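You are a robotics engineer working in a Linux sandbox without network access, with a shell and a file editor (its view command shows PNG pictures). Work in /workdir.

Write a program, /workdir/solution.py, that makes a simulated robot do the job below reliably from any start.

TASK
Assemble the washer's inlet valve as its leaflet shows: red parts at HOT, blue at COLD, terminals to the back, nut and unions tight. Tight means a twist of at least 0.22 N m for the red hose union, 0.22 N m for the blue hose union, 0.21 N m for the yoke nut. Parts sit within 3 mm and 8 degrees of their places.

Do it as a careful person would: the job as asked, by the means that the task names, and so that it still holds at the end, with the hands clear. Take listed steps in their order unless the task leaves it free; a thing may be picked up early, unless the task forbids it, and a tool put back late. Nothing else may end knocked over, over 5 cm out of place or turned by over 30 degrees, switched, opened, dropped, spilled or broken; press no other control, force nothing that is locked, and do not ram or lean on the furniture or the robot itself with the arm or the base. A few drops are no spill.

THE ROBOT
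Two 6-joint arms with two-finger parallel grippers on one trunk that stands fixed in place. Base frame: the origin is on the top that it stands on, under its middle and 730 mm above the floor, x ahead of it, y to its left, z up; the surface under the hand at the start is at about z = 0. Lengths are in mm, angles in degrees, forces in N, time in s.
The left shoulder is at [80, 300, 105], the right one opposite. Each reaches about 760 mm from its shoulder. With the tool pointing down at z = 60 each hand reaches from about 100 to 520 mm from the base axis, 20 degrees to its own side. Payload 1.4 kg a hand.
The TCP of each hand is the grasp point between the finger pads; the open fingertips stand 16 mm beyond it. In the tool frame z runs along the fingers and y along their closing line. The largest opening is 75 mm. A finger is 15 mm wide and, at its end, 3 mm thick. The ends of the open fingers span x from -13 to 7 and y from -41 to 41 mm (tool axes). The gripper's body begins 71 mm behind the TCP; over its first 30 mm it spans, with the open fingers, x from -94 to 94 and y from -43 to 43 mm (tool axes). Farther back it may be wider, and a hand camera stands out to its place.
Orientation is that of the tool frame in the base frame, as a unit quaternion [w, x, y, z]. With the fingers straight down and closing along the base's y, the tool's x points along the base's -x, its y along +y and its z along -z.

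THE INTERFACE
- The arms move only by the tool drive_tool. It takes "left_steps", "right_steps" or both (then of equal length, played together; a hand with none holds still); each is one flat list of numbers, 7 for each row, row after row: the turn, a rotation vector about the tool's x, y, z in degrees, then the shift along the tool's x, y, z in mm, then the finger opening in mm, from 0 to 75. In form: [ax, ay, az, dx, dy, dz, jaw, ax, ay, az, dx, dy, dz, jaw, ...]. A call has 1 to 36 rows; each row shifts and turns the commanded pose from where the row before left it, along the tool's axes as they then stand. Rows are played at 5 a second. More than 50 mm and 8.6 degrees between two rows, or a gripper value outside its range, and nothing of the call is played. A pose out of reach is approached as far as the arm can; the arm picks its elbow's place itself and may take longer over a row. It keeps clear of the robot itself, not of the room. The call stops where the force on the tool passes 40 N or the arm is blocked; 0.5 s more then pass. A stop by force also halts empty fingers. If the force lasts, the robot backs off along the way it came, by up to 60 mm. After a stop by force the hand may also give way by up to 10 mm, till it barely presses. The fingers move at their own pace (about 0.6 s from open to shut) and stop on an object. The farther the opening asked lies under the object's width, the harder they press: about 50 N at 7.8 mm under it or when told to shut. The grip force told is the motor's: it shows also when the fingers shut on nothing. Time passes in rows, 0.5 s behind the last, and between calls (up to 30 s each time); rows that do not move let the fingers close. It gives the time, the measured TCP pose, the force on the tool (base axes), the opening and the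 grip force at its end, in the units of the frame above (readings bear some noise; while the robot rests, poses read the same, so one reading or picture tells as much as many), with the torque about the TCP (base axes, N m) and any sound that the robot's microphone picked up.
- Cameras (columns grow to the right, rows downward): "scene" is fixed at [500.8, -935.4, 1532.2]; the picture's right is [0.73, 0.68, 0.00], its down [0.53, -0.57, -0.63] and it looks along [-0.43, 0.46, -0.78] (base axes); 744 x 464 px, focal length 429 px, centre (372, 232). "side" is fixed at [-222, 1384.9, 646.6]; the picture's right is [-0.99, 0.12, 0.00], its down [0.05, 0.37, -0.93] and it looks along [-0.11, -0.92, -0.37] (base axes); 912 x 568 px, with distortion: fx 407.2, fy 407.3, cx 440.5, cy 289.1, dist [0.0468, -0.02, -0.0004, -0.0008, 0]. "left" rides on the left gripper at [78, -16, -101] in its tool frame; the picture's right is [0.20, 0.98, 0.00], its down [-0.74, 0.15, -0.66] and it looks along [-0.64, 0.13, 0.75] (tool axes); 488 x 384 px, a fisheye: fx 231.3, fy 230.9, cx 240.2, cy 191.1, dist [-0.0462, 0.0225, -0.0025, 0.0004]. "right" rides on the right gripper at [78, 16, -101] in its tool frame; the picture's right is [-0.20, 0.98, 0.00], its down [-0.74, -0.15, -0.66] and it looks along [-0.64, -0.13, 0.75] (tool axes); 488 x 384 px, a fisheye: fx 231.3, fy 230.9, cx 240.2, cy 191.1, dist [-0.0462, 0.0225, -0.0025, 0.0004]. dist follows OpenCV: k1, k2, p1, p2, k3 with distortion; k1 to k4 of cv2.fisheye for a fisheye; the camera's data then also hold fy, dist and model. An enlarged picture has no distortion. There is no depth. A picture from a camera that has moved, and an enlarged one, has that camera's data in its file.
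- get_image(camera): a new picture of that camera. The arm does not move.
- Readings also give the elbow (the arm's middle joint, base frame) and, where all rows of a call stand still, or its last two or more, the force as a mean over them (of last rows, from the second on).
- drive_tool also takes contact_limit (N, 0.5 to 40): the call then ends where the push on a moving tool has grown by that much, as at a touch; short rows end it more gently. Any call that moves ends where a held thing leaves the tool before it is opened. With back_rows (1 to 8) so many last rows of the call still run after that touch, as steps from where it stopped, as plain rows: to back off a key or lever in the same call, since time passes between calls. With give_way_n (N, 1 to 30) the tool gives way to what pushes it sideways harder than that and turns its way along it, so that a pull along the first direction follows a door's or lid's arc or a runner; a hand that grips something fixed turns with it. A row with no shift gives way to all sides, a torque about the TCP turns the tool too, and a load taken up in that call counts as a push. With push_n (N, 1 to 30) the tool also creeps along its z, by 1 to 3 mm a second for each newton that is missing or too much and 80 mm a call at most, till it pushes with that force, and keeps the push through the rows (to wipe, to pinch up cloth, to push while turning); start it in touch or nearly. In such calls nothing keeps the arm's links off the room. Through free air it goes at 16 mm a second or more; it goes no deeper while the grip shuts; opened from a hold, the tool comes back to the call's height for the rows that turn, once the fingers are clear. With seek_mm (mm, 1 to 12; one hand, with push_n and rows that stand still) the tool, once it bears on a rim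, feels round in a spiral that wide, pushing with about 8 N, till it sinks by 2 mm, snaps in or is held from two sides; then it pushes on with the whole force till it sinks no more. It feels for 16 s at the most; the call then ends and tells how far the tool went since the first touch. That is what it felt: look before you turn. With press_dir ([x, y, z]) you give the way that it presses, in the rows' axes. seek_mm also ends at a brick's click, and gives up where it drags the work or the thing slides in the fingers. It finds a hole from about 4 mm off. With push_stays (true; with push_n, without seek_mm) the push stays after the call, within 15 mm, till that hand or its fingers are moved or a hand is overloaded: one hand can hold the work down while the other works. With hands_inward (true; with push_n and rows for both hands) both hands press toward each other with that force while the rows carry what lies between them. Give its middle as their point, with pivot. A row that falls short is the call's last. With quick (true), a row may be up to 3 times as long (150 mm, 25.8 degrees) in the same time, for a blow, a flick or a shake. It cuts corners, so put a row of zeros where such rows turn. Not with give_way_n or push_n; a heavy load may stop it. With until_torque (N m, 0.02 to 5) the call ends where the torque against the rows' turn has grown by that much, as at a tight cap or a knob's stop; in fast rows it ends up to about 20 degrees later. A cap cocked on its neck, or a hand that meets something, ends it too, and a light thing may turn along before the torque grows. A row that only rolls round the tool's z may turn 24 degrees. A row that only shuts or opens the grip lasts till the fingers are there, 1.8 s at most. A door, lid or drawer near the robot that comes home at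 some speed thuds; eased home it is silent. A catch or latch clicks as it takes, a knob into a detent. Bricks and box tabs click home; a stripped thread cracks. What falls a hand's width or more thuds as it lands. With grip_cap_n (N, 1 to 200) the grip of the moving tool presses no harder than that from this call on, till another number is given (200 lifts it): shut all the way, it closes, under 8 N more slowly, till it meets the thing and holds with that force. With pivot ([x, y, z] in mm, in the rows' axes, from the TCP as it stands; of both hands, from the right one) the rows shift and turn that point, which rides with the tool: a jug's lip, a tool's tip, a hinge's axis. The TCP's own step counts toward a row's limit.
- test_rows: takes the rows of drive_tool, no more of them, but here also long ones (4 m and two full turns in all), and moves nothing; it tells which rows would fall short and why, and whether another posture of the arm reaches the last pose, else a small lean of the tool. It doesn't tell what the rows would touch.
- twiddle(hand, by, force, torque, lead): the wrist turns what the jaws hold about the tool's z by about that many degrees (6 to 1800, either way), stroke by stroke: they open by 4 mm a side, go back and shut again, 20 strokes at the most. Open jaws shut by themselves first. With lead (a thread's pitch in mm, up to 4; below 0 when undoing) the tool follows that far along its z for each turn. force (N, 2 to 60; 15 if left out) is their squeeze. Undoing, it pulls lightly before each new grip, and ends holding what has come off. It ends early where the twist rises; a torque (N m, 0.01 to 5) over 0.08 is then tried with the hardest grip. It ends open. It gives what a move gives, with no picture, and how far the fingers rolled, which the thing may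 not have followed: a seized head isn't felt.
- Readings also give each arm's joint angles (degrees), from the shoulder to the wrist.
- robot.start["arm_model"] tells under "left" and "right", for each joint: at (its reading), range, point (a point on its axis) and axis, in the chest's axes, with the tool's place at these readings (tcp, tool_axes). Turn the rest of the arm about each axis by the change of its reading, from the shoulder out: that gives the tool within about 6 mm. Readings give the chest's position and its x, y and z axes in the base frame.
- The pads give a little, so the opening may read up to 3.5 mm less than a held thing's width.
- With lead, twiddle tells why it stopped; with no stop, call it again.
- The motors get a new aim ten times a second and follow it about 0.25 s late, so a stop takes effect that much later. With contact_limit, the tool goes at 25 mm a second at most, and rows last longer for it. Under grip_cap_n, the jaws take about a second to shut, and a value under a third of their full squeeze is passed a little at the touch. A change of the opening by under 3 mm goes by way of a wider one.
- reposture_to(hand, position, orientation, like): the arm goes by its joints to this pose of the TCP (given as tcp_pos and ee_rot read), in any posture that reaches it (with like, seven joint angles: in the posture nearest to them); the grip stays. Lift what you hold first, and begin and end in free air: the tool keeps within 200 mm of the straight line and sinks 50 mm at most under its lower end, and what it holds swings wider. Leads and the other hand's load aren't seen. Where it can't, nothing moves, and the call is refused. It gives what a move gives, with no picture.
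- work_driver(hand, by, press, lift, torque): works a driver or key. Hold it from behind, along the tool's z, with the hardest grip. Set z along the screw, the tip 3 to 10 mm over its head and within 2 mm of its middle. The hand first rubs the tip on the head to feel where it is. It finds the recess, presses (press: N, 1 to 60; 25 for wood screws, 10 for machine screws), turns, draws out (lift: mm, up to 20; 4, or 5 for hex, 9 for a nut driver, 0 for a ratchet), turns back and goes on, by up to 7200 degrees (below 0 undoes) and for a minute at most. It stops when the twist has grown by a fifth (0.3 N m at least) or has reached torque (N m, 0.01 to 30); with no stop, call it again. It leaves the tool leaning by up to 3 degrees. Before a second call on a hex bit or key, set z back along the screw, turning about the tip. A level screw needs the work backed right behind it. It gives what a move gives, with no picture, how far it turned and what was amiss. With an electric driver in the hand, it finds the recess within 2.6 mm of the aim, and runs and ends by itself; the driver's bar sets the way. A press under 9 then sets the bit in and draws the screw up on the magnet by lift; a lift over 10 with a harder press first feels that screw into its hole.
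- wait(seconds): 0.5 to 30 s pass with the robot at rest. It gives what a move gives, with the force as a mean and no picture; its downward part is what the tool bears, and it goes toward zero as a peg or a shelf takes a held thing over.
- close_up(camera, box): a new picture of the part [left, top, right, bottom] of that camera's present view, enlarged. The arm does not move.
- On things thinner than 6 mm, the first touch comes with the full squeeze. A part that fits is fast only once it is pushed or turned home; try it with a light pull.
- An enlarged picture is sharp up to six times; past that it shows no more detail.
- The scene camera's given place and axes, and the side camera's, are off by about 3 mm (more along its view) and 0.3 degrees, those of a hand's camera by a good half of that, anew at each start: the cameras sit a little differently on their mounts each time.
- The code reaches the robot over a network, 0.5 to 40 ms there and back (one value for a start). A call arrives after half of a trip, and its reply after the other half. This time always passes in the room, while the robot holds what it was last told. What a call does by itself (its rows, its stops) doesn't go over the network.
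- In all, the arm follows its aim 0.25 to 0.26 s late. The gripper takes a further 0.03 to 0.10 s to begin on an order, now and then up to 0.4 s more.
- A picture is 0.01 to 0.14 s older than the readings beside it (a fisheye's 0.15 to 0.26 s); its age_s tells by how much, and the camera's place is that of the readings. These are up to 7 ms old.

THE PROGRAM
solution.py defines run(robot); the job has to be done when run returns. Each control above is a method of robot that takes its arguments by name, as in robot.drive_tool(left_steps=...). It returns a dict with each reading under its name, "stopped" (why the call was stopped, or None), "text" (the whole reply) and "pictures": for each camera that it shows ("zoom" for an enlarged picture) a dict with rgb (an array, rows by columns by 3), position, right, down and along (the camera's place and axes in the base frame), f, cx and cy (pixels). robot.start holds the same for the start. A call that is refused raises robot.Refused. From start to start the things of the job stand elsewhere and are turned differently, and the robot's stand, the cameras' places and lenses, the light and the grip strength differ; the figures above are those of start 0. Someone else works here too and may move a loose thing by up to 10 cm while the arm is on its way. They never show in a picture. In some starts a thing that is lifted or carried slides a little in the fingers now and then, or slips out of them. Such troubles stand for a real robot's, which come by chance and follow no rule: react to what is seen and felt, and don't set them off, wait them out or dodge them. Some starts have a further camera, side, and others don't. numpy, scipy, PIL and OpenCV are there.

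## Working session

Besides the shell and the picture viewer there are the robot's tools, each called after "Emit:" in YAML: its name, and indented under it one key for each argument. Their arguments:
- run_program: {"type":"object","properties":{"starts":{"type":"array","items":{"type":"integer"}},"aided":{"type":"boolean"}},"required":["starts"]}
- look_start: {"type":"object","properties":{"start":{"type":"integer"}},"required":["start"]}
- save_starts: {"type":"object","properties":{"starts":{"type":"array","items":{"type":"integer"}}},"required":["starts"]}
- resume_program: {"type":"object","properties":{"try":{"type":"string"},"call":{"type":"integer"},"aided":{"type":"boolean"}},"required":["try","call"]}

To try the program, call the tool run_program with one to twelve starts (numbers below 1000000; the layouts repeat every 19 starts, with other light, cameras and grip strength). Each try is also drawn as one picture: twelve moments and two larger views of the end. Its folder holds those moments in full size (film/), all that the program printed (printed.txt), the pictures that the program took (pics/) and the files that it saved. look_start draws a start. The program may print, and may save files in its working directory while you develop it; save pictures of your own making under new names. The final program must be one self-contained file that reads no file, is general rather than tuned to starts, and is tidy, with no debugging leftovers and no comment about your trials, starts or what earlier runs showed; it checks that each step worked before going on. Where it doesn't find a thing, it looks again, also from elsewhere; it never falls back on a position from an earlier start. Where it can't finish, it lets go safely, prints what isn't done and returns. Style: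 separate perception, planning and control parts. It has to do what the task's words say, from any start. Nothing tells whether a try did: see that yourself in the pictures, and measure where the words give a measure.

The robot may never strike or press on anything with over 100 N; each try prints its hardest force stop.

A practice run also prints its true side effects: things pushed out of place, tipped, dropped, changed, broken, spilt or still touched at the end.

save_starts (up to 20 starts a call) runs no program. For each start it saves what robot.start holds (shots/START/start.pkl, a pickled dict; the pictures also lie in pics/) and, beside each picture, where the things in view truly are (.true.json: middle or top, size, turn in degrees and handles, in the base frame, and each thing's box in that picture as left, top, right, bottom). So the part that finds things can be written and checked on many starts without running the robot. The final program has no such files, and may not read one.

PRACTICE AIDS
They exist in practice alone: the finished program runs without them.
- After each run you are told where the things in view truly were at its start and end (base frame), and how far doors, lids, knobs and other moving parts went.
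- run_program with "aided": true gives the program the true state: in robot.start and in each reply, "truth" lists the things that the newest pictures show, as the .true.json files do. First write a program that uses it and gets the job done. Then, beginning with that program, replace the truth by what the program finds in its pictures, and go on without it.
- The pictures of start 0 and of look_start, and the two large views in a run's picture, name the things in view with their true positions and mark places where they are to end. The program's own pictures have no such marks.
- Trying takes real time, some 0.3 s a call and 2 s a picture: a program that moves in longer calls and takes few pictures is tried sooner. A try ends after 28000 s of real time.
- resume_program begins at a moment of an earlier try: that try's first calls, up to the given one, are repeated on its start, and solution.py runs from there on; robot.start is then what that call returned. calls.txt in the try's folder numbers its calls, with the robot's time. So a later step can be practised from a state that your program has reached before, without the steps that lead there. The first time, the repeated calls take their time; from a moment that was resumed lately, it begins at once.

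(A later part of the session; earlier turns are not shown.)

```bash
cd /workdir; for d in runs/043_*; do echo "#### $d"; awk '/== hose union at COLD/{p=1} p' $d/out.txt | grep -v "recognise.*None\|anchor\|swivel\|line screw\|fit screw\|survey done\|gauge\|line insert\|fit insert" | awk '/plan .* final/{exit} {print}' | cut -c1-200 | head -40; grep -v "^ \|^==" $d/out.txt | grep -v "^Not done"; done
```

```text
#### runs/043_start102
== hose union at COLD call 161 t 220.8 real 315 cpu 81 pics 92 MB 356
   plan left staging at [130. 365.  25.] tilt 113 lean 115 stroke 0 [ 24. -17. 143.  62. -16. -38.] [-69.  35.  81.  66. -18. -11.]
    recognise 92 [118. 347.  16.] ('blue hose union', array([127.6, 360.5,  26.5]), 113, 0.57) 0.2s
   plan left staging at [128. 360.  26.] tilt 113 lean 115 stroke 0 [ 22. -17. 143.  63. -15. -40.] [-69.  35.  80.  66. -19. -10.]
    fit pick blue hose union [93] 0.63 [-0.98  0.62 -1.33 -0.54  1.66  1.15]
     line pick [ 0.2  -0.65  0.36  0.06 -0.39 -0.14] F [-1.1 -0.2  6.7] M [-0.08 -0.31  0.02] w 74.8 ff 0.0
     shut F [2.6 0.9 3.1] M [-0.07 -0.02  0.03] w 34.8 ff 27.9
      [174] stopped: touch
     line set_down [-0.75 -0.7   4.25 -0.45  0.26 -0.16] F [-0.7 -0.1  0.5] M [-0.02  0.04 -0.01] w 34.4 ff 27.4
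     press  [ 0.19  0.2  -0.1 ] F [ 0.4 -1.9  4.3] M [0.01 0.01 0.04] w 34.4 ff 27.4
   plan left staging at [250. -10.  33.] tilt 114 lean 70 stroke 60 [-61.  -6. 139.  -1.  -3.   7.] [-84.  38.  85.  47. -36. 103.]
    recognise 94 [241.   8.  24.] ('blue hose union', array([255.9,  -2.8,  35.9]), 111, 0.74) 0.3s
   plan left staging at [256.  -3.  36.] tilt 111 lean 65 stroke 60 [-60.  -9. 142.  -4.  -4.   2.] [-84.  38.  85.  47. -36. 103.]
    fit pick blue hose union [95] 0.7 [-1.19 -0.5  -0.8  -0.09  0.78  0.21]
     line pick [ 0.1   0.55  0.26  0.18 -0.22 -0.04] F [-1.3 -0.5  2.2] M [ 0.09 -0.01  0.01] w 63.6 ff 0.1
     shut F [ 0.  -0.1  0.5] M [ 0.04 -0.04 -0.02] w 34.4 ff 26.5
    fit check_load blue hose union [96] 0.68 [ 0.3  -0.31  0.3   0.26 -0.73  0.23]
     line set_down [ 4.01 -0.43  6.28  0.06 -2.16  0.23] F [-0.8 -2.7  2.9] M [ 0.04 -0.03  0.03] w 34.4 ff 26.3
     press  [-0.09 -0.1  -0.5 ] F [-1.3  0.4  5.2] M [0.03 0.02 0.02] w 34.4 ff 26.2
end call 291 t 469.0 real 609 cpu 113 pics 116 MB 356
#### runs/043_start121
== hose union at COLD call 183 t 250.5 real 367 cpu 95 pics 107 MB 359
   plan left staging at [130. 365.  25.] tilt 113 lean 120 stroke 0 [ 29. -13. 141.  63. -14. -35.] [-73.  18. 106.  43. -19.  46.]
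    recognise 107 [119. 347.  16.] ('blue hose union', array([126.9, 362.9,  24.6]), 113, 0.6) 0.5s
   plan left staging at [127. 363.  25.] tilt 113 lean 120 stroke 0 [ 29. -13. 141.  64. -14. -36.] [-73.  18. 105.  44. -19.  46.]
    fit pick blue hose union [108] 0.58 [ 0.32 -1.17  1.22  0.3   0.1   0.13]
     line pick [-0.25  0.19  0.21 -0.14  0.03  0.13] F [ 1.  -0.8  1.5] M [ 0.01 -0.02  0.  ] w 75.0 ff 0.1
     shut F [2.  1.2 0. ] M [ 0.   -0.01  0.04] w 34.9 ff 27.3
      [196] stopped: touch
     line set_down [ 1.73  1.01  5.95  0.22 -0.29 -0.28] F [-0.7  2.   0.1] M [-0.01 -0.04 -0.01] w 34.9 ff 27.3
     press  [-0.37 -0.1  -0.57] F [0.  0.3 4.8] M [0.04 0.08 0.01] w 34.9 ff 27.5
   plan left staging at [255. -10.  34.] tilt 112 lean 70 stroke 60 [-45.  10. 118.  32.  39.  76.] [-83.  38.  85.  47. -36. 103.]
    recognise 109 [266.   8.  26.] ('blue hose union', array([256.6,  -8.4,  36. ]), 113, 0.59) 0.6s
   plan left staging at [257.  -8.  36.] tilt 113 lean 70 stroke 60 [-44.  10. 117.  33.  40.  76.] [-83.  38.  85.  47. -36. 103.]
    fit pick blue hose union [110] 0.56 [ 0.57  1.2  -0.38  1.03  1.01 -0.31]
     line pick [-0.25 -1.27 -0.36 -0.52 -0.04  0.  ] F [-0.5  1.5  0.9] M [ 0.03  0.01 -0.02] w 64.0 ff 0.0
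     line pick [ 0.22 -0.7   0.7  -0.29  0.35  0.05] F [-1.9  0.8 -1. ] M [-0.02  0.01  0.03] w 64.0 ff 0.2
     line pick [-0.92  0.23 -1.22  0.09  0.13 -0.  ] F [ 2.7 -1.9 -0.4] M [0.01 0.   0.  ] w 64.0 ff 0.0
     line pick [ 0.26  0.14 -0.45  0.04 -0.01  0.05] F [-0.3  0.2 -1.6] M [-0.03  0.01 -0.01] w 64.0 ff 0.1
     shut F [ 0.4 -0.9  0.1] M [-0.02 -0.01 -0.04] w 34.4 ff 28.0
    fit check_load blue hose union [111] 0.65 [-0.39 -0.99 -0.44  1.76 -0.49  1.46]
     line set_down [ 3.26 -0.33  6.28 -0.07 -1.45  0.29] F [-1.2  1.3  4.6] M [0.01 0.05 0.03] w 34.4 ff 28.4
     press  [ 0.1 -0.1 -0. ] F [-1.9  0.9  4.9] M [0.05 0.04 0.02] w 34.4 ff 28.0
end call 322 t 517.1 real 692 cpu 130 pics 131 MB 359
#### runs/043_start197
== hose union at COLD call 189 t 269.4 real 428 cpu 123 pics 117 MB 348
   plan left staging at [129. 369.  23.] tilt 112 lean 120 stroke 0 [ 34. -13. 142.  61. -10. -30.] [-67.  40.  72.  74. -13. -10.]
    recognise 117 [119. 351.  15.] ('blue hose union', array([123.2, 361.3,  25. ]), 112, 0.54) 0.6s
   plan left staging at [123. 361.  25.] tilt 112 lean 125 stroke 0 [ 33. -10. 141.  63.  -9. -29.] [-74.  24.  99.  52. -20.  45.]
    fit pick blue hose union [118] 0.59 [ 1.81 -1.33  2.4   0.02 -0.07 -0.41]
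    fit pick blue hose union [119] 0.62 [ 0.22 -0.39  0.13  1.4   1.72  0.72]
     line pick [-0.56 -1.83 -0.5  -0.46 -0.1  -0.12] F [-1.7 -0.2  0.4] M [ 0.01 -0.05  0.01] w 75.0 ff 0.1
     line pick [ 1.27 -0.44 -0.55 -0.08  0.13  0.28] F [-1.5  0.  -0.3] M [-0.02 -0.01  0.01] w 75.0 ff 0.1
     line pick [-0.11 -0.05 -0.22 -0.04 -0.11 -0.05] F [ 1.9  1.5 -0.3] M [-0.01  0.03  0.04] w 75.0 ff 0.1
     shut F [-0.8  0.1 -0.3] M [0.   0.03 0.  ] w 34.3 ff 27.5
      [206] stopped: touch
     line set_down [ 2.13  0.92  4.91 -0.05 -0.74 -0.28] F [-0.2 -1.8  1.7] M [0.   0.07 0.  ] w 34.3 ff 27.1
     press  [ 0.99  0.6  -0.01] F [-1.5  2.5  1.1] M [-0.03 -0.05  0.02] w 34.3 ff 27.6
   plan left staging at [256.  -8.  34.] tilt 111 lean 70 stroke 60 [-45.  14. 112.  39.  40.  78.] [-84.  49.  66.  66. -36.  85.]
hose union at COLD: it is not where it was
    recognise 122 [302.  14.  22.] ('blue hose union', array([313.6,  -4.1,  36.8]), 112, 0.5) 0.4s
== hose union at COLD call 219 t 318.2 real 480 cpu 131 pics 124 MB 348
   plan left staging at [314.  -4.  37.] tilt 112 lean 70 stroke 60 [-50.   2. 130.   3.   7.  16.] [-84.  49.  66.  66. -36.  85.]
    recognise 124 [305.  15.  28.] ('blue hose union', array([317.9,  -7.2,  36.8]), 112, 0.62) 0.2s
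   plan left staging at [318.  -7.  37.] tilt 112 lean 70 stroke 60 [-49.   3. 129.   3.   7.  16.] [-84.  49.  66.  66. -36.  85.]
    fit pick blue hose union [125] 0.63 [-0.45  0.55 -0.06 -0.22  0.12 -0.05]
     line pick [-0.35 -0.57 -0.75  0.12 -0.    0.16] F [-0.3  0.1  1.4] M [0.03 0.   0.06] w 64.4 ff 0.1
     line pick [ 0.68  0.57 -1.98 -0.31 -0.03  0.03] F [ 1.8 -1.1  0.8] M [0.03 0.04 0.03] w 64.4 ff 0.0
     line pick [ 0.21 -0.21 -0.06 -0.23  0.   -0.13] F [-0.2 -0.4 -1.9] M [ 0.02  0.   -0.02] w 64.4 ff 0.1
     shut F [-0.5 -0.2  0. ] M [-0.01 -0.03 -0.03] w 34.3 ff 26.9
    fit check_load blue hose union [126] 0.65 [ 0.36 -0.54 -0.34  0.69  0.92 -0.11]
     line set_down [ 5.2   0.17  6.84  0.55 -2.06 -0.05] F [-1.4  0.2  5.7] M [0.06 0.02 0.02] w 34.3 ff 27.2
     press  [ 0.2  -0.1  -0.01] F [-1.2  4.8  5.2] M [ 0.1  -0.03  0.  ] w 34.3 ff 26.7
hose union at COLD: it is not where it was
end call 336 t 532.9 real 741 cpu 147 pics 146 MB 348
#### runs/043_start26
== hose union at COLD call 155 t 203.8 real 292 cpu 68 pics 88 MB 359
   plan left staging at [129. 365.  24.] tilt 113 lean 120 stroke 0 [ 29. -13. 141.  63. -14. -34.] [-73.  18. 106.  43. -19.  46.]
    recognise 88 [118. 348.  16.] ('blue hose union', array([126.1, 361.8,  23.4]), 113, 0.6) 0.3s
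   plan left staging at [126. 362.  23.] tilt 113 lean 120 stroke 0 [ 29. -13. 141.  64. -13. -35.] [-68.  40.  72.  74. -18. -11.]
    fit pick blue hose union [89] 0.61 [-0.08 -0.88  1.24  1.05  1.04  0.46]
     line pick [-0.43  0.04  0.33 -0.39  0.15 -0.55] F [-1.4  0.1  0.9] M [-0.02  0.01 -0.01] w 74.5 ff 0.1
     shut F [2.2 1.1 2. ] M [-0.01 -0.02  0.01] w 34.7 ff 27.8
      [168] stopped: touch
     line set_down [ 0.34 -1.18  8.28 -0.23  0.08  0.07] F [-1.3  3.9 -0.2] M [-0.01  0.03  0.02] w 34.7 ff 27.8
     press  [ 0.51  0.18 -0.46] F [-2.6  4.4  0.3] M [0.02 0.   0.03] w 34.7 ff 27.3
   plan left staging at [252. -10.  37.] tilt 113 lean 65 stroke 60 [-62.  -8. 142.  -6.  -5.   6.] [-84.  50.  65.  66. -36.  85.]
    recognise 90 [242.   9.  28.] ('blue hose union', array([251.4,  -7.3,  35.6]), 112, 0.66) 0.3s
   plan left staging at [251.  -7.  36.] tilt 112 lean 65 stroke 60 [-62.  -8. 143.  -6.  -5.   6.] [-84.  50.  65.  66. -36.  85.]
    fit pick blue hose union [91] 0.68 [-0.45 -0.23 -0.32  0.32  0.41 -0.05]
     line pick [-0.95  0.19  1.07  0.14  0.06 -0.26] F [-0.5 -0.5  2.3] M [0.02 0.04 0.02] w 63.8 ff 0.0
     line pick [ 0.27 -0.41 -0.59  0.01 -0.15 -0.29] F [-0.5 -0.2  1.7] M [ 0.04  0.01 -0.02] w 63.8 ff 0.1
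     shut F [ 0.5 -0.3 -0.7] M [-0.03  0.01  0.01] w 34.7 ff 26.7
    fit check_load blue hose union [92] 0.68 [ 0.14 -0.07 -0.48  0.64  0.65  0.45]
     line set_down [ 5.09  0.47  6.66  0.58 -2.38 -0.28] F [-1.6  1.2  5.6] M [0.06 0.02 0.01] w 34.7 ff 26.5
     press  [0.51 0.18 0.24] F [-1.7 -1.3  5.6] M [0.02 0.01 0.01] w 34.7 ff 27.1
end call 295 t 465.9 real 616 cpu 106 pics 113 MB 359
#### runs/043_start64
== hose union at COLD call 249 t 350.3 real 522 cpu 154 pics 132 MB 382
   plan left staging at [127. 365.  23.] tilt 112 lean 120 stroke 0 [ 33. -14. 141.  62. -10. -30.] [-73.  21. 101.  51. -16.  45.]
    recognise 132 [117. 347.  15.] ('blue hose union', array([124.7, 361.2,  22.2]), 113, 0.51) 0.5s
   plan left staging at [125. 361.  22.] tilt 113 lean 125 stroke 0 [ 33.  -9. 140.  63.  -8. -29.] [-74.  23.  99.  52. -20.  45.]
    fit pick blue hose union [133] 0.65 [ 0.11 -1.74  2.02  2.15  2.32  0.54]
     line pick [-0.3  -0.55  0.92 -0.3  -0.25 -0.41] F [-0.9  0.8  1.1] M [-0.03  0.   -0.03] w 74.9 ff 0.0
     line pick [-0.13 -0.53 -0.15 -0.15  0.1  -0.03] F [-1.6  0.9  3.7] M [-0.05 -0.17  0.09] w 74.9 ff 0.1
     shut F [-0.3  0.1  0.2] M [ 0.    0.04 -0.01] w 34.6 ff 27.4
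      [263] stopped: touch
     line set_down [ 2.88 -1.04  3.6  -0.53 -0.72 -0.14] F [-1.3  0.8 -1. ] M [ 0.02 -0.03 -0.04] w 34.6 ff 27.3
     press  [ 0.05  0.11 -0.82] F [-1.  -0.4  4.2] M [0.14 0.01 0.02] w 34.6 ff 27.9
   plan left staging at [254.  -4.  32.] tilt 112 lean 70 stroke 60 [-44.  13. 113.  39.  41.  79.] [-84.  38.  85.  47. -36. 103.]
hose union at COLD: it is not where it was
    recognise 150 [264.  10.  22.] ('blue hose union', array([252.3,   3.2,  30.4]), 90, 0.56) 0.4s
== hose union at COLD call 292 t 407.1 real 583 cpu 169 pics 152 MB 382
   plan left staging at [252.   3.  30.] tilt 90 lean 60 stroke 60 [-49.  21.  99.  58.  29.  92.] [-84.  50.  65.  66. -36.  85.]
    recognise 152 [269.  19.  30.] ('blue hose union', array([251.6,   0.7,  30.3]), 90, 0.49) 0.4s
   plan left staging at [252.   1.  30.] tilt 90 lean 60 stroke 60 [-49.  21.  98.  58.  29.  92.] [-84.  50.  65.  66. -36.  85.]
    fit pick blue hose union [154] 0.53 [-0.33  0.35 -0.59 -1.28 -1.01  0.12]
     line pick [-0.18  0.74 -1.52  0.09  0.11 -0.12] F [ 2.3 -1.8  0.8] M [0.01 0.01 0.05] w 63.7 ff 0.0
     line pick [ 0.3  -1.04 -0.29 -0.14  0.01 -0.17] F [-1.5  1.   0.4] M [ 0.02 -0.02  0.01] w 63.7 ff 0.0
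     line pick [-0.15 -1.53  0.2  -0.16 -0.01 -0.28] F [ 2.9 -1.4 -0.2] M [-0.03  0.   -0.03] w 63.7 ff 0.1
     line pick [-0.98  0.72 -0.66  0.01  0.1   0.05] F [ 1.5 -0.8 -1.5] M [ 0.04  0.01 -0.02] w 63.7 ff 0.0
     line pick [ 0.85 -0.46  0.68 -0.16 -0.09  0.11] F [-2.3  2.4 -1.6] M [-0.02  0.01 -0.01] w 63.7 ff 0.1
     shut F [ 0.5 -0.3  0.7] M [-0.06  0.02  0.03] w 34.3 ff 25.8
    fit check_load blue hose union [155] 0.55 [ 0.64  0.27 -0.1  -0.3  -0.32  0.22]
     line set_down [ 3.73 -0.09  6.49  0.12 -1.87 -0.11] F [-1.5 -0.3  4.7] M [0.06 0.01 0.02] w 34.3 ff 25.8
     press  [ 0.11 -0.01 -0.01] F [-0.5  0.1  4.6] M [0.05 0.02 0.  ] w 34.3 ff 26.1
washer at COLD: it does not go in
hose union at COLD: it is not where it was
end call 414 t 621.9 real 830 cpu 192 pics 177 MB 382
#### runs/043_start83
== hose union at COLD call 163 t 222.0 real 310 cpu 79 pics 95 MB 356
   plan left staging at [133. 365.  25.] tilt 114 lean 115 stroke 0 [ 25. -17. 143.  62. -16. -37.] [-69.  34.  81.  65. -19. -10.]
    recognise 95 [122. 348.  16.] ('blue hose union', array([127.6, 361.2,  26.3]), 114, 0.56) 0.2s
   plan left staging at [128. 361.  26.] tilt 114 lean 120 stroke 0 [ 28. -14. 142.  64. -14. -36.] [-73.  18. 106.  43. -18.  47.]
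    fit pick blue hose union [96] 0.66 [-1.24 -0.21 -1.28 -0.85  1.24  1.06]
     line pick [ 0.21  0.68 -0.02 -0.12 -0.15 -0.18] F [-0.5 -0.6  2.4] M [ 0.01 -0.06 -0.01] w 74.6 ff 0.1
     shut F [-0.1  0.6 -0.3] M [0.03 0.01 0.01] w 35.0 ff 26.9
      [176] stopped: touch
     line set_down [ 2.6  -0.52  5.06  0.09 -0.47 -0.01] F [-0.8  1.   0.7] M [-0.01  0.    0.02] w 35.0 ff 26.7
     press  [-0.07  0.1  -0.3 ] F [-0.7  0.1  3.2] M [0.05 0.06 0.01] w 35.0 ff 27.3
   plan left staging at [255. -10.  34.] tilt 113 lean 70 stroke 60 [-45.  10. 117.  32.  40.  76.] [-84.  38.  86.  47. -36. 103.]
    recognise 97 [266.   7.  25.] ('blue hose union', array([255.1, -10. ,  35. ]), 111, 0.6) 0.2s
   plan left staging at [255. -10.  35.] tilt 111 lean 70 stroke 60 [-46.  10. 116.  33.  38.  77.] [-84.  38.  86.  47. -36. 103.]
    fit pick blue hose union [99] 0.57 [-0.49  0.74 -0.21  0.51  0.45 -0.22]
     line pick [ 0.08 -0.01  0.1   0.17 -0.37 -0.04] F [-0.4  0.4  1. ] M [-0.01  0.05  0.02] w 64.0 ff 0.1
     shut F [0.1 1.1 0.5] M [-0.02 -0.01  0.02] w 34.6 ff 25.5
    fit check_load blue hose union [100] 0.64 [ 0.22  0.21  0.38 -0.15 -0.02  0.2 ]
     line set_down [ 3.79 -1.58  6.12 -0.58 -2.28  0.12] F [-0.3 -1.1  3.6] M [ 0.04  0.04 -0.02] w 34.6 ff 26.6
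     press  [0. 0. 0.] F [ 0.  -0.5  4.1] M [0.03 0.01 0.01] w 34.6 ff 25.9
end call 296 t 495.3 real 644 cpu 134 pics 121 MB 356
```

```bash
cd /workdir; awk '/== washer at COLD/{p=1} /== hose union/{p=0} p' runs/043_start64/out.txt | cut -c1-190 | head -90
```

```text
== washer at COLD call 144 t 228.3 real 358 cpu 115 pics 94 MB 382
   plan right final at [ 283. -166.   19.] tilt 0 lean 15 stroke 0.0 [ 31.  -3. 127.  40.   7.  15.] [41. 30. 73. 60.  2. -5.]
    recognise 94 [ 283. -166.   21.] ('hose washer', array([ 281.5, -166.6,   19.2]), 0, 0.88) 0.4s
    recognise 95 [ 300. -115.   22.] None 12.3s
   plan right final at [ 282. -167.   19.] tilt 0 lean 15 stroke 0.0 [ 32.  -3. 127.  42.  11.  30.] [42. 31. 73. 60.  2. -5.]
    recognise 96 [ 282. -167.   21.] ('hose washer', array([ 280.9, -165.6,   19.3]), 0, 0.86) 0.3s
    recognise 97 [ 303. -118.   22.] None 15.2s
    fit pick hose washer [98] 0.9 [-0.48  0.43  0.26 -0.08  0.47  0.82]
     line pick [ 0.62 -0.39 -0.99 -0.39 -0.   -0.53] F [-1.1  0.1  1.5] M [0.   0.05 0.  ] w 52.8 ff 0.2
     line pick [-0.48 -0.3  -1.47 -0.12 -0.02  0.2 ] F [1.3 0.9 0.1] M [ 0.   -0.01 -0.01] w 52.8 ff 0.0
     line pick [ 1.14  0.4  -0.46  0.11 -0.13  0.24] F [-0.3  0.8 -1.1] M [ 0.   -0.02  0.02] w 52.8 ff 0.0
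     line pick [ 0.82  0.78  0.38  0.1  -0.37  0.24] F [2.  1.7 0. ] M [-0.03 -0.03 -0.01] w 52.8 ff 0.0
     line pick [-0.07  0.9   0.59  0.26  0.1  -0.22] F [-1.5 -2.  -0.4] M [-0.01 -0.04 -0.03] w 52.8 ff 0.0
     shut F [-0.3  0.   0.8] M [ 0.   -0.01 -0.01] w 25.1 ff 6.8
    fit check_load hose washer [99] 0.84 [0.85 0.2  4.12 8.27 0.03 0.21]
    anchor left 100 [-0.34 -0.25 -0.1  -0.06  0.13 -0.02] 
    anchor right 101 [ 1.   -0.57  0.18 -0.09 -0.05 -0.19] 
    fit check_base strainer [101, 100] 0.51 [ 0.37  0.21  0.32  0.63 -0.77  0.04]
    anchor left 102 [ 0.09  0.04 -0.09 -0.02 -0.11  0.18] 
    anchor right 103 [-0.08 -0.06 -0.79  0.01  0.    0.02] 
    fit insert hose washer [103, 102] 0.76 [ 0.16  0.12 -0.17  0.27 -0.16  0.05]
    gauge 18.2 [-0.47 -1.56] 0.3
     line insert [ 0.23  0.23  1.99 -0.02  0.21  0.02] F [ 0.  -1.2  0.9] M [-0.04  0.05 -0.01] w 25.1 ff 7.2
     line insert [ 0.05  0.73 -2.84  0.15  0.03  0.18] F [4.  3.4 1.9] M [0.   0.03 0.01] w 25.1 ff 6.9
     line insert [ 0.33 -0.04 -0.28 -0.   -0.16 -0.13] F [-1.8 -1.8 -1.8] M [ 0.02 -0.03  0.02] w 25.1 ff 7.1
     line insert [-0.62 -0.38  3.95 -0.05 -0.42  0.15] F [2.3 2.1 8.3] M [0.06 0.17 0.01] w 25.1 ff 7.0
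    anchor left 104 [ 0.25 -0.9  -0.62 -0.08 -0.11 -0.17] 
    anchor right 105 [ 0.64 -0.15  1.32  0.12 -0.17 -0.03] 
    fit insert hose washer [105, 104] 0.84 [-0.12 -0.08  0.06 -0.52  0.29  0.09]
    gauge 7.2 [-0.59 -0.47] 0.5
     line insert [ 1.67  0.65 -2.36 -0.2  -0.21 -0.22] F [0.3 0.7 1.4] M [-0.02 -0.04 -0.02] w 25.1 ff 6.5
     line insert [ 1.16  0.17 -2.38 -0.01  0.13  0.13] F [ 1.3  0.8 -0.8] M [ 0.   -0.02 -0.02] w 25.1 ff 6.9
     line insert [-1.09 -0.9  -0.    0.05  0.02  0.03] F [4.4 4.4 1.8] M [-0.03 -0.03 -0.02] w 25.1 ff 7.0
    anchor left 106 [-0.2   0.63  0.4  -0.01  0.08  0.05] 
    anchor right 107 [-1.41  1.21 -1.43 -0.23  0.17  0.3 ] 
    fit insert hose washer [107, 106] 0.79 [ 0.56  0.33 -0.42  0.54 -0.49  0.21]
    gauge 12.6 [-1.59  0.64] 0.5
     line insert [ 0.34  1.23  2.85  0.53 -0.11 -0.08] F [-3.2 -2.5 -1.5] M [-0.03 -0.04 -0.02] w 25.1 ff 6.5
     line insert [-0.44  0.17  0.06 -0.22  0.2  -0.01] F [-2.9 -2.3 -1.7] M [0.04 0.02 0.01] w 25.1 ff 6.9
     line insert [-0.24 -0.25 -0.03 -0.05  0.15 -0.13] F [-0.1  0.9  1.3] M [-0.02  0.    0.02] w 25.1 ff 6.7
     line insert [ 0.21 -0.2   3.26  0.25 -0.34  0.2 ] F [2.6 2.7 9.2] M [ 0.    0.19 -0.04] w 25.1 ff 7.2
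    anchor left 108 [ 0.22 -0.63 -0.48 -0.01 -0.09 -0.04] 
    anchor right 109 [ 0.08  0.24  1.57  0.22 -0.11 -0.12] 
    fit insert hose washer [109, 108] 0.75 [-0.55 -0.22  0.57  3.75 -3.52  0.69]
    gauge 7.2 [-0.8   0.04] 5.8
     line insert [-0.87  0.78 -2.79  0.24  0.24 -0.04] F [-3.5 -3.5 -1. ] M [0.04 0.05 0.  ] w 25.1 ff 7.0
     line insert [ 0.42  0.8  -0.39  0.05 -0.21  0.  ] F [-3.9 -3.6 -1.7] M [0.03 0.01 0.04] w 25.1 ff 6.4
    anchor left 110 [-0.06  0.09  0.1   0.02  0.01 -0.  ] 
    anchor right 111 [ 0.36 -0.76 -0.99 -0.1   0.07 -0.07] 
    fit insert hose washer [111, 110] 0.76 [ 0.51  0.23 -0.4   0.47 -0.88  0.1 ]
    gauge 12.5 [1.33 0.37] 1.1
     line insert [ 0.19 -0.58 -0.21 -0.28 -0.2  -0.06] F [-3.  -3.8 -2.2] M [0.01 0.02 0.  ] w 25.1 ff 6.9
     line insert [ 0.4  -0.59  0.66 -0.16  0.1   0.  ] F [-1.4  0.   1.2] M [ 0.01  0.02 -0.02] w 25.1 ff 7.3
     line insert [ 0.42 -0.32 -0.15 -0.31  0.16 -0.02] F [-1.1 -0.1  1.2] M [-0.03  0.   -0.01] w 25.1 ff 6.9
     line insert [-0.51 -1.   -1.85 -0.16  0.1   0.02] F [1.1 1.5 0.5] M [-0.02  0.04 -0.02] w 25.1 ff 7.1
     line insert [-0.76 -0.75  3.05 -0.03  0.04  0.12] F [3.6 3.8 8.3] M [ 0.04  0.15 -0.03] w 25.1 ff 7.0
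    anchor left 112 [-0.05 -0.47 -0.24 -0.07 -0.   -0.04] 
    anchor right 113 [ 0.54 -0.44  0.83 -0.03 -0.23 -0.05] 
    fit insert hose washer [113, 112] 0.81 [-0.36 -0.21  0.29 -0.07  0.89 -0.15]
    gauge 6.1 [-1.12 -1.21] 0.7
     line insert [-0.32  0.91 -4.36  0.23  0.12  0.11] F [-1.8 -1.8 -1.1] M [ 0.   -0.03 -0.03] w 25.1 ff 6.8
     line insert [ 0.86  1.57  0.81  0.48 -0.16  0.05] F [-2.3 -3.7 -1.9] M [0.02 0.01 0.01] w 25.1 ff 6.6
     line insert [-0.35  0.49  0.43 -0.17  0.2   0.06] F [-2.4 -3.5 -1.6] M [ 0.05 -0.01 -0.03] w 25.1 ff 7.2
    anchor left 114 [-0.07  0.39  0.27  0.05 -0.01  0.07] 
    anchor right 115 [ 0.   -0.35 -0.91  0.01  0.11  0.03] 
    fit insert hose washer [115, 114] 0.76 [ 0.13  0.07 -0.02 -0.07 -0.69  0.03]
    gauge 12.6 [-0.17  0.15] 0.4
     line insert [-0.17 -1.27 -0.61 -0.19 -0.13 -0.05] F [0.7 0.7 0.2] M [ 0.03 -0.01  0.  ] w 25.1 ff 6.8
     line insert [-0.15 -0.11  0.57 -0.21 -0.14  0.15] F [-3.2 -2.7 -1.2] M [0.03 0.03 0.04] w 25.1 ff 7.0
     line insert [ 0.72 -0.62  3.19 -0.14  0.02 -0.15] F [-1.1 -1.5  4.7] M [0.05 0.06 0.02] w 25.1 ff 6.8
    anchor left 116 [ 0.11 -0.22 -0.2  -0.06 -0.05 -0.08] 
    anchor right 117 [-0.86  1.23  1.06  0.04 -0.09  0.21] 
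    fit insert hose washer [117, 116] 0.79 [-0.26 -0.12  0.15 -0.07  0.76 -0.13]
    gauge 6.3 [-0.68  0.5 ] 0.7
     line insert [ 0.51  0.27 -4.02  0.33  0.15 -0.02] F [-2.3 -2.5 -1.1] M [ 0.02 -0.02  0.01] w 25.1 ff 7.3
     line insert [ 0.37  0.62  0.47  0.38  0.04 -0.12] F [-2.7 -2.  -1.9] M [ 0.04 -0.04  0.01] w 25.1 ff 7.0
washer at COLD: it does not go in
      [212] stopped: touch
     line set_down [-0.99 -0.2   8.9  -0.25  0.18  0.13] F [-0.3  0.1  2.3] M [ 0.05  0.1  -0.03] w 25.1 ff 6.8
     press  [ 0.1  -0.1  -0.12] F [0.3 1.4 4. ] M [0.05 0.07 0.01] w 25.1 ff 7.0
    recognise 119 [244.  -2.  22.] ('hose washer', array([249.9,  -3.9,  13.5]), 0, 0.89) 0.1s
   survey done; missing [] 16 call 219 t 312.8 real 476 cpu 141 pics 120 MB 382
   survey done; missing [] 16 call 219 t 312.8 real 476 cpu 141 pics 120 MB 382
   survey done; missing [] 16 call 219 t 312.8 real 476 cpu 141 pics 120 MB 382
   survey done; missing [] 16 call 219 t 312.8 real 476 cpu 141 pics 120 MB 382
== washer at COLD call 219 t 312.8 real 476 cpu 141 pics 120 MB 382
   plan right final at [250.  -4.  14.] tilt 0 lean 10 stroke 0.0 [ 58.  21. 101.  47.   3.  -1.] [42. 36. 64. 69.  2. -5.]
    recognise 120 [250.  -4.  15.] ('hose washer', array([248.5,  -4.2,  12.7]), 0, 0.94) 0.2s
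    recognise 121 [306. -15.  22.] None 9.5s
   plan right final at [249.  -4.  13.] tilt 0 lean 10 stroke 0.0 [ 58.  20. 101.  47.   3.  -1.] [42. 36. 64. 69.  2. -5.]
```

```bash
cd /workdir; ls runs | tail -8; grep -n "draw" src/*.py | grep -v "drawn_in\|withdraw" | cut -c1-170; sed -n '/def settle/,/^$/p' src/j_arm.py; tail -3 solution.py; grep -v "^ \|^==" runs/043_start64/out.txt
```

```text
042_start7
042_start8
043_start102
043_start121
043_start197
043_start26
043_start64
043_start83
src/d_catalogue.py:39:# the closing fingers draw the part along their line.
src/d_catalogue.py:40:Hold = namedtuple('Hold', 'low high width headings lean squeeze exact drawback draw', defaults=((0,), 180, 30, True, 0, 0))
src/d_catalogue.py:95:            [Hold(-3, 4, 26, (90,), 50), Hold(0.6, 4, 26, (90,), 30, drawback=3)], (0,), period=180)
src/e_pictures.py:150:        """Where the edges draw each outline point after a step, how firmly, and how well it lies on one."""
src/i_transfers.py:14:    """Tool poses drawn up along the planes of their finger pads."""
src/i_transfers.py:30:    drawbacks = np.array([[hold.drawback] for hold in holds])
src/i_transfers.py:32:        return 20 / np.maximum(room - reserve, 0) + 6 / np.maximum(clearance - 0.5, 0) + (lean / 20) ** 2 + drawbacks
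src/i_transfers.py:86:def with_draws(grips, holds):
src/i_transfers.py:88:    variants = [(grip @ pose([0, draw, 0]), hold._replace(width=hold.width + 2 * abs(draw), drawback=abs(draw) / 8, draw=draw))
src/i_transfers.py:89:                for grip, hold in zip(grips, holds) for draw in (0, -8, 8, -15, 15)
src/i_transfers.py:90:                if hold.width + 2 * abs(draw) + JAW_PLAY <= WIDE_OPEN]
src/i_transfers.py:149:        part, (grips, holds) = self.part, with_draws(*pinches(self.part))
src/l_hands.py:40:        slid = difference(inverse(arm.tool) @ part.pose, inverse(grip)) * [1, 0, 1, 0, 1, 0] + [0, hold.draw, 0, 0, 0, 0]
    def settle(self, goal, within, tries=4, **options):
        """Repeats a short move until the readings show the tool close to a pose, or pressing on something."""
        free = self.read('contact_force')
        for _ in range(tries):
            off, push = difference(goal, self.tool), norm(self.read('contact_force') - free)
            if norm(off[:3] * [1, 1, 0.6]) < within and norm(off[3:]) < 1.2 or push > options.get('contact_limit', np.inf):
                return
            self.line(goal, **options)

    except Exception: print(traceback.format_exc())
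    print('end', clock()); dump()
TODO = {'steps':[11,13,15]}
washer at COLD: it does not go in
hose union at COLD: it is not where it was
Not done: diaphragm at HOT, diaphragm at COLD, plunger at HOT, plunger at COLD, plunger guide at HOT, plunger guide at COLD, coil at HOT, coil at COLD, yoke, yoke nut, strainer at HOT, washer at HOT, hose union at HOT
end call 414 t 621.9 real 830 cpu 192 pics 177 MB 382
```

```bash
cd /workdir; cat build.sh; ./build.sh; cd dev; python3 lint.py; cd ..; wc solution.py; tail -30 solution.py; diff <(cat old/final_040.py) solution.py
```

```text
#!/bin/bash
cd /workdir; cat src/*.py "$@" > solution.py; python3 -c "compile(open('solution.py').read(),'s','exec')"; wc -l solution.py
2298 solution.py
undefined set()
unused ['run', '_']
attrs []
  2298  13536 116527 solution.py
    def recover(self, step):
        """Frees the hands, and finds out where the part in work is now."""
        for arm in self.station.arms:
            if arm.load and self.bench.is_seated(arm.load, step, step.thread):
                arm.let_go(arm.opening + JAW_PLAY)
            self.hands.free(arm)
        if self.scout.valve_astray:
            self.scout.find_valve_again()
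        if self.part in self.bench.things:
            self.scout.find_again(self.part, step)

    def finish(self):
        """Leaves the hands empty and clear, and tells what is not done."""
        for arm in self.station.arms:
            try:
                self.hands.free(arm)
                self.station.park(arm)
            except Trouble as trouble:
                print(f'{arm.name} arm: {trouble}')
        undone = [step.name for step in STEPS if not (self.bench and self.bench.fitted(step))]
        print('Not done: ' + ', '.join(undone) if undone else 'The valve is assembled.')


def run(robot):
    job = Job(robot)
    try:
        job.do()
    except (Trouble, robot.Refused) as trouble:
        print(f'Stopped: {trouble}')
    job.finish()
468,469c468,470
< # lean from the axis, the squeeze in N, whether the part keeps its pose in it, and what counts against the hold.
< Hold = namedtuple('Hold', 'low high width headings lean squeeze exact drawback', defaults=((0,), 180, 30, True, 0))
---
> # lean from the axis, the squeeze in N, whether the part keeps its pose in it, what counts against the hold, and how far
> # the closing fingers draw the part along their line.
> Hold = namedtuple('Hold', 'low high width headings lean squeeze exact drawback draw', defaults=((0,), 180, 30, True, 0, 0))
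1367a1369,1376
> def with_draws(grips, holds):
>     """Some grips as they are and also off centre, so that one finger reaches farther than the hand could."""
>     variants = [(grip @ pose([0, draw, 0]), hold._replace(width=hold.width + 2 * abs(draw), drawback=abs(draw) / 8, draw=draw))
>                 for grip, hold in zip(grips, holds) for draw in (0, -8, 8, -15, 15)
>                 if hold.width + 2 * abs(draw) + JAW_PLAY <= WIDE_OPEN]
>     return np.array([grip for grip, _ in variants]), [hold for _, hold in variants]
> 
> 
1423c1432
<         part, (grips, holds) = self.part, pinches(self.part)
---
>         part, (grips, holds) = self.part, with_draws(*pinches(self.part))
1431c1440
<             for i in np.argsort(picks)[:25]:
---
>             for i in np.argsort(picks)[:40]:
1595c1604,1605
<         """Repeats a short move until the readings show the tool close to a pose."""
---
>         """Repeats a short move until the readings show the tool close to a pose, or pressing on something."""
>         free = self.read('contact_force')
1597,1598c1607,1608
<             off = difference(goal, self.tool)
<             if norm(off[:3] * [1, 1, 0.6]) < within and norm(off[3:]) < 1.2:
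---
>             off, push = difference(goal, self.tool), norm(self.read('contact_force') - free)
>             if norm(off[:3] * [1, 1, 0.6]) < within and norm(off[3:]) < 1.2 or push > options.get('contact_limit', np.inf):
1966c1976
<         slid = difference(inverse(arm.tool) @ part.pose, inverse(grip)) * [1, 0, 1, 0, 1, 0]
---
>         slid = difference(inverse(arm.tool) @ part.pose, inverse(grip)) * [1, 0, 1, 0, 1, 0] + [0, hold.draw, 0, 0, 0, 0]
```

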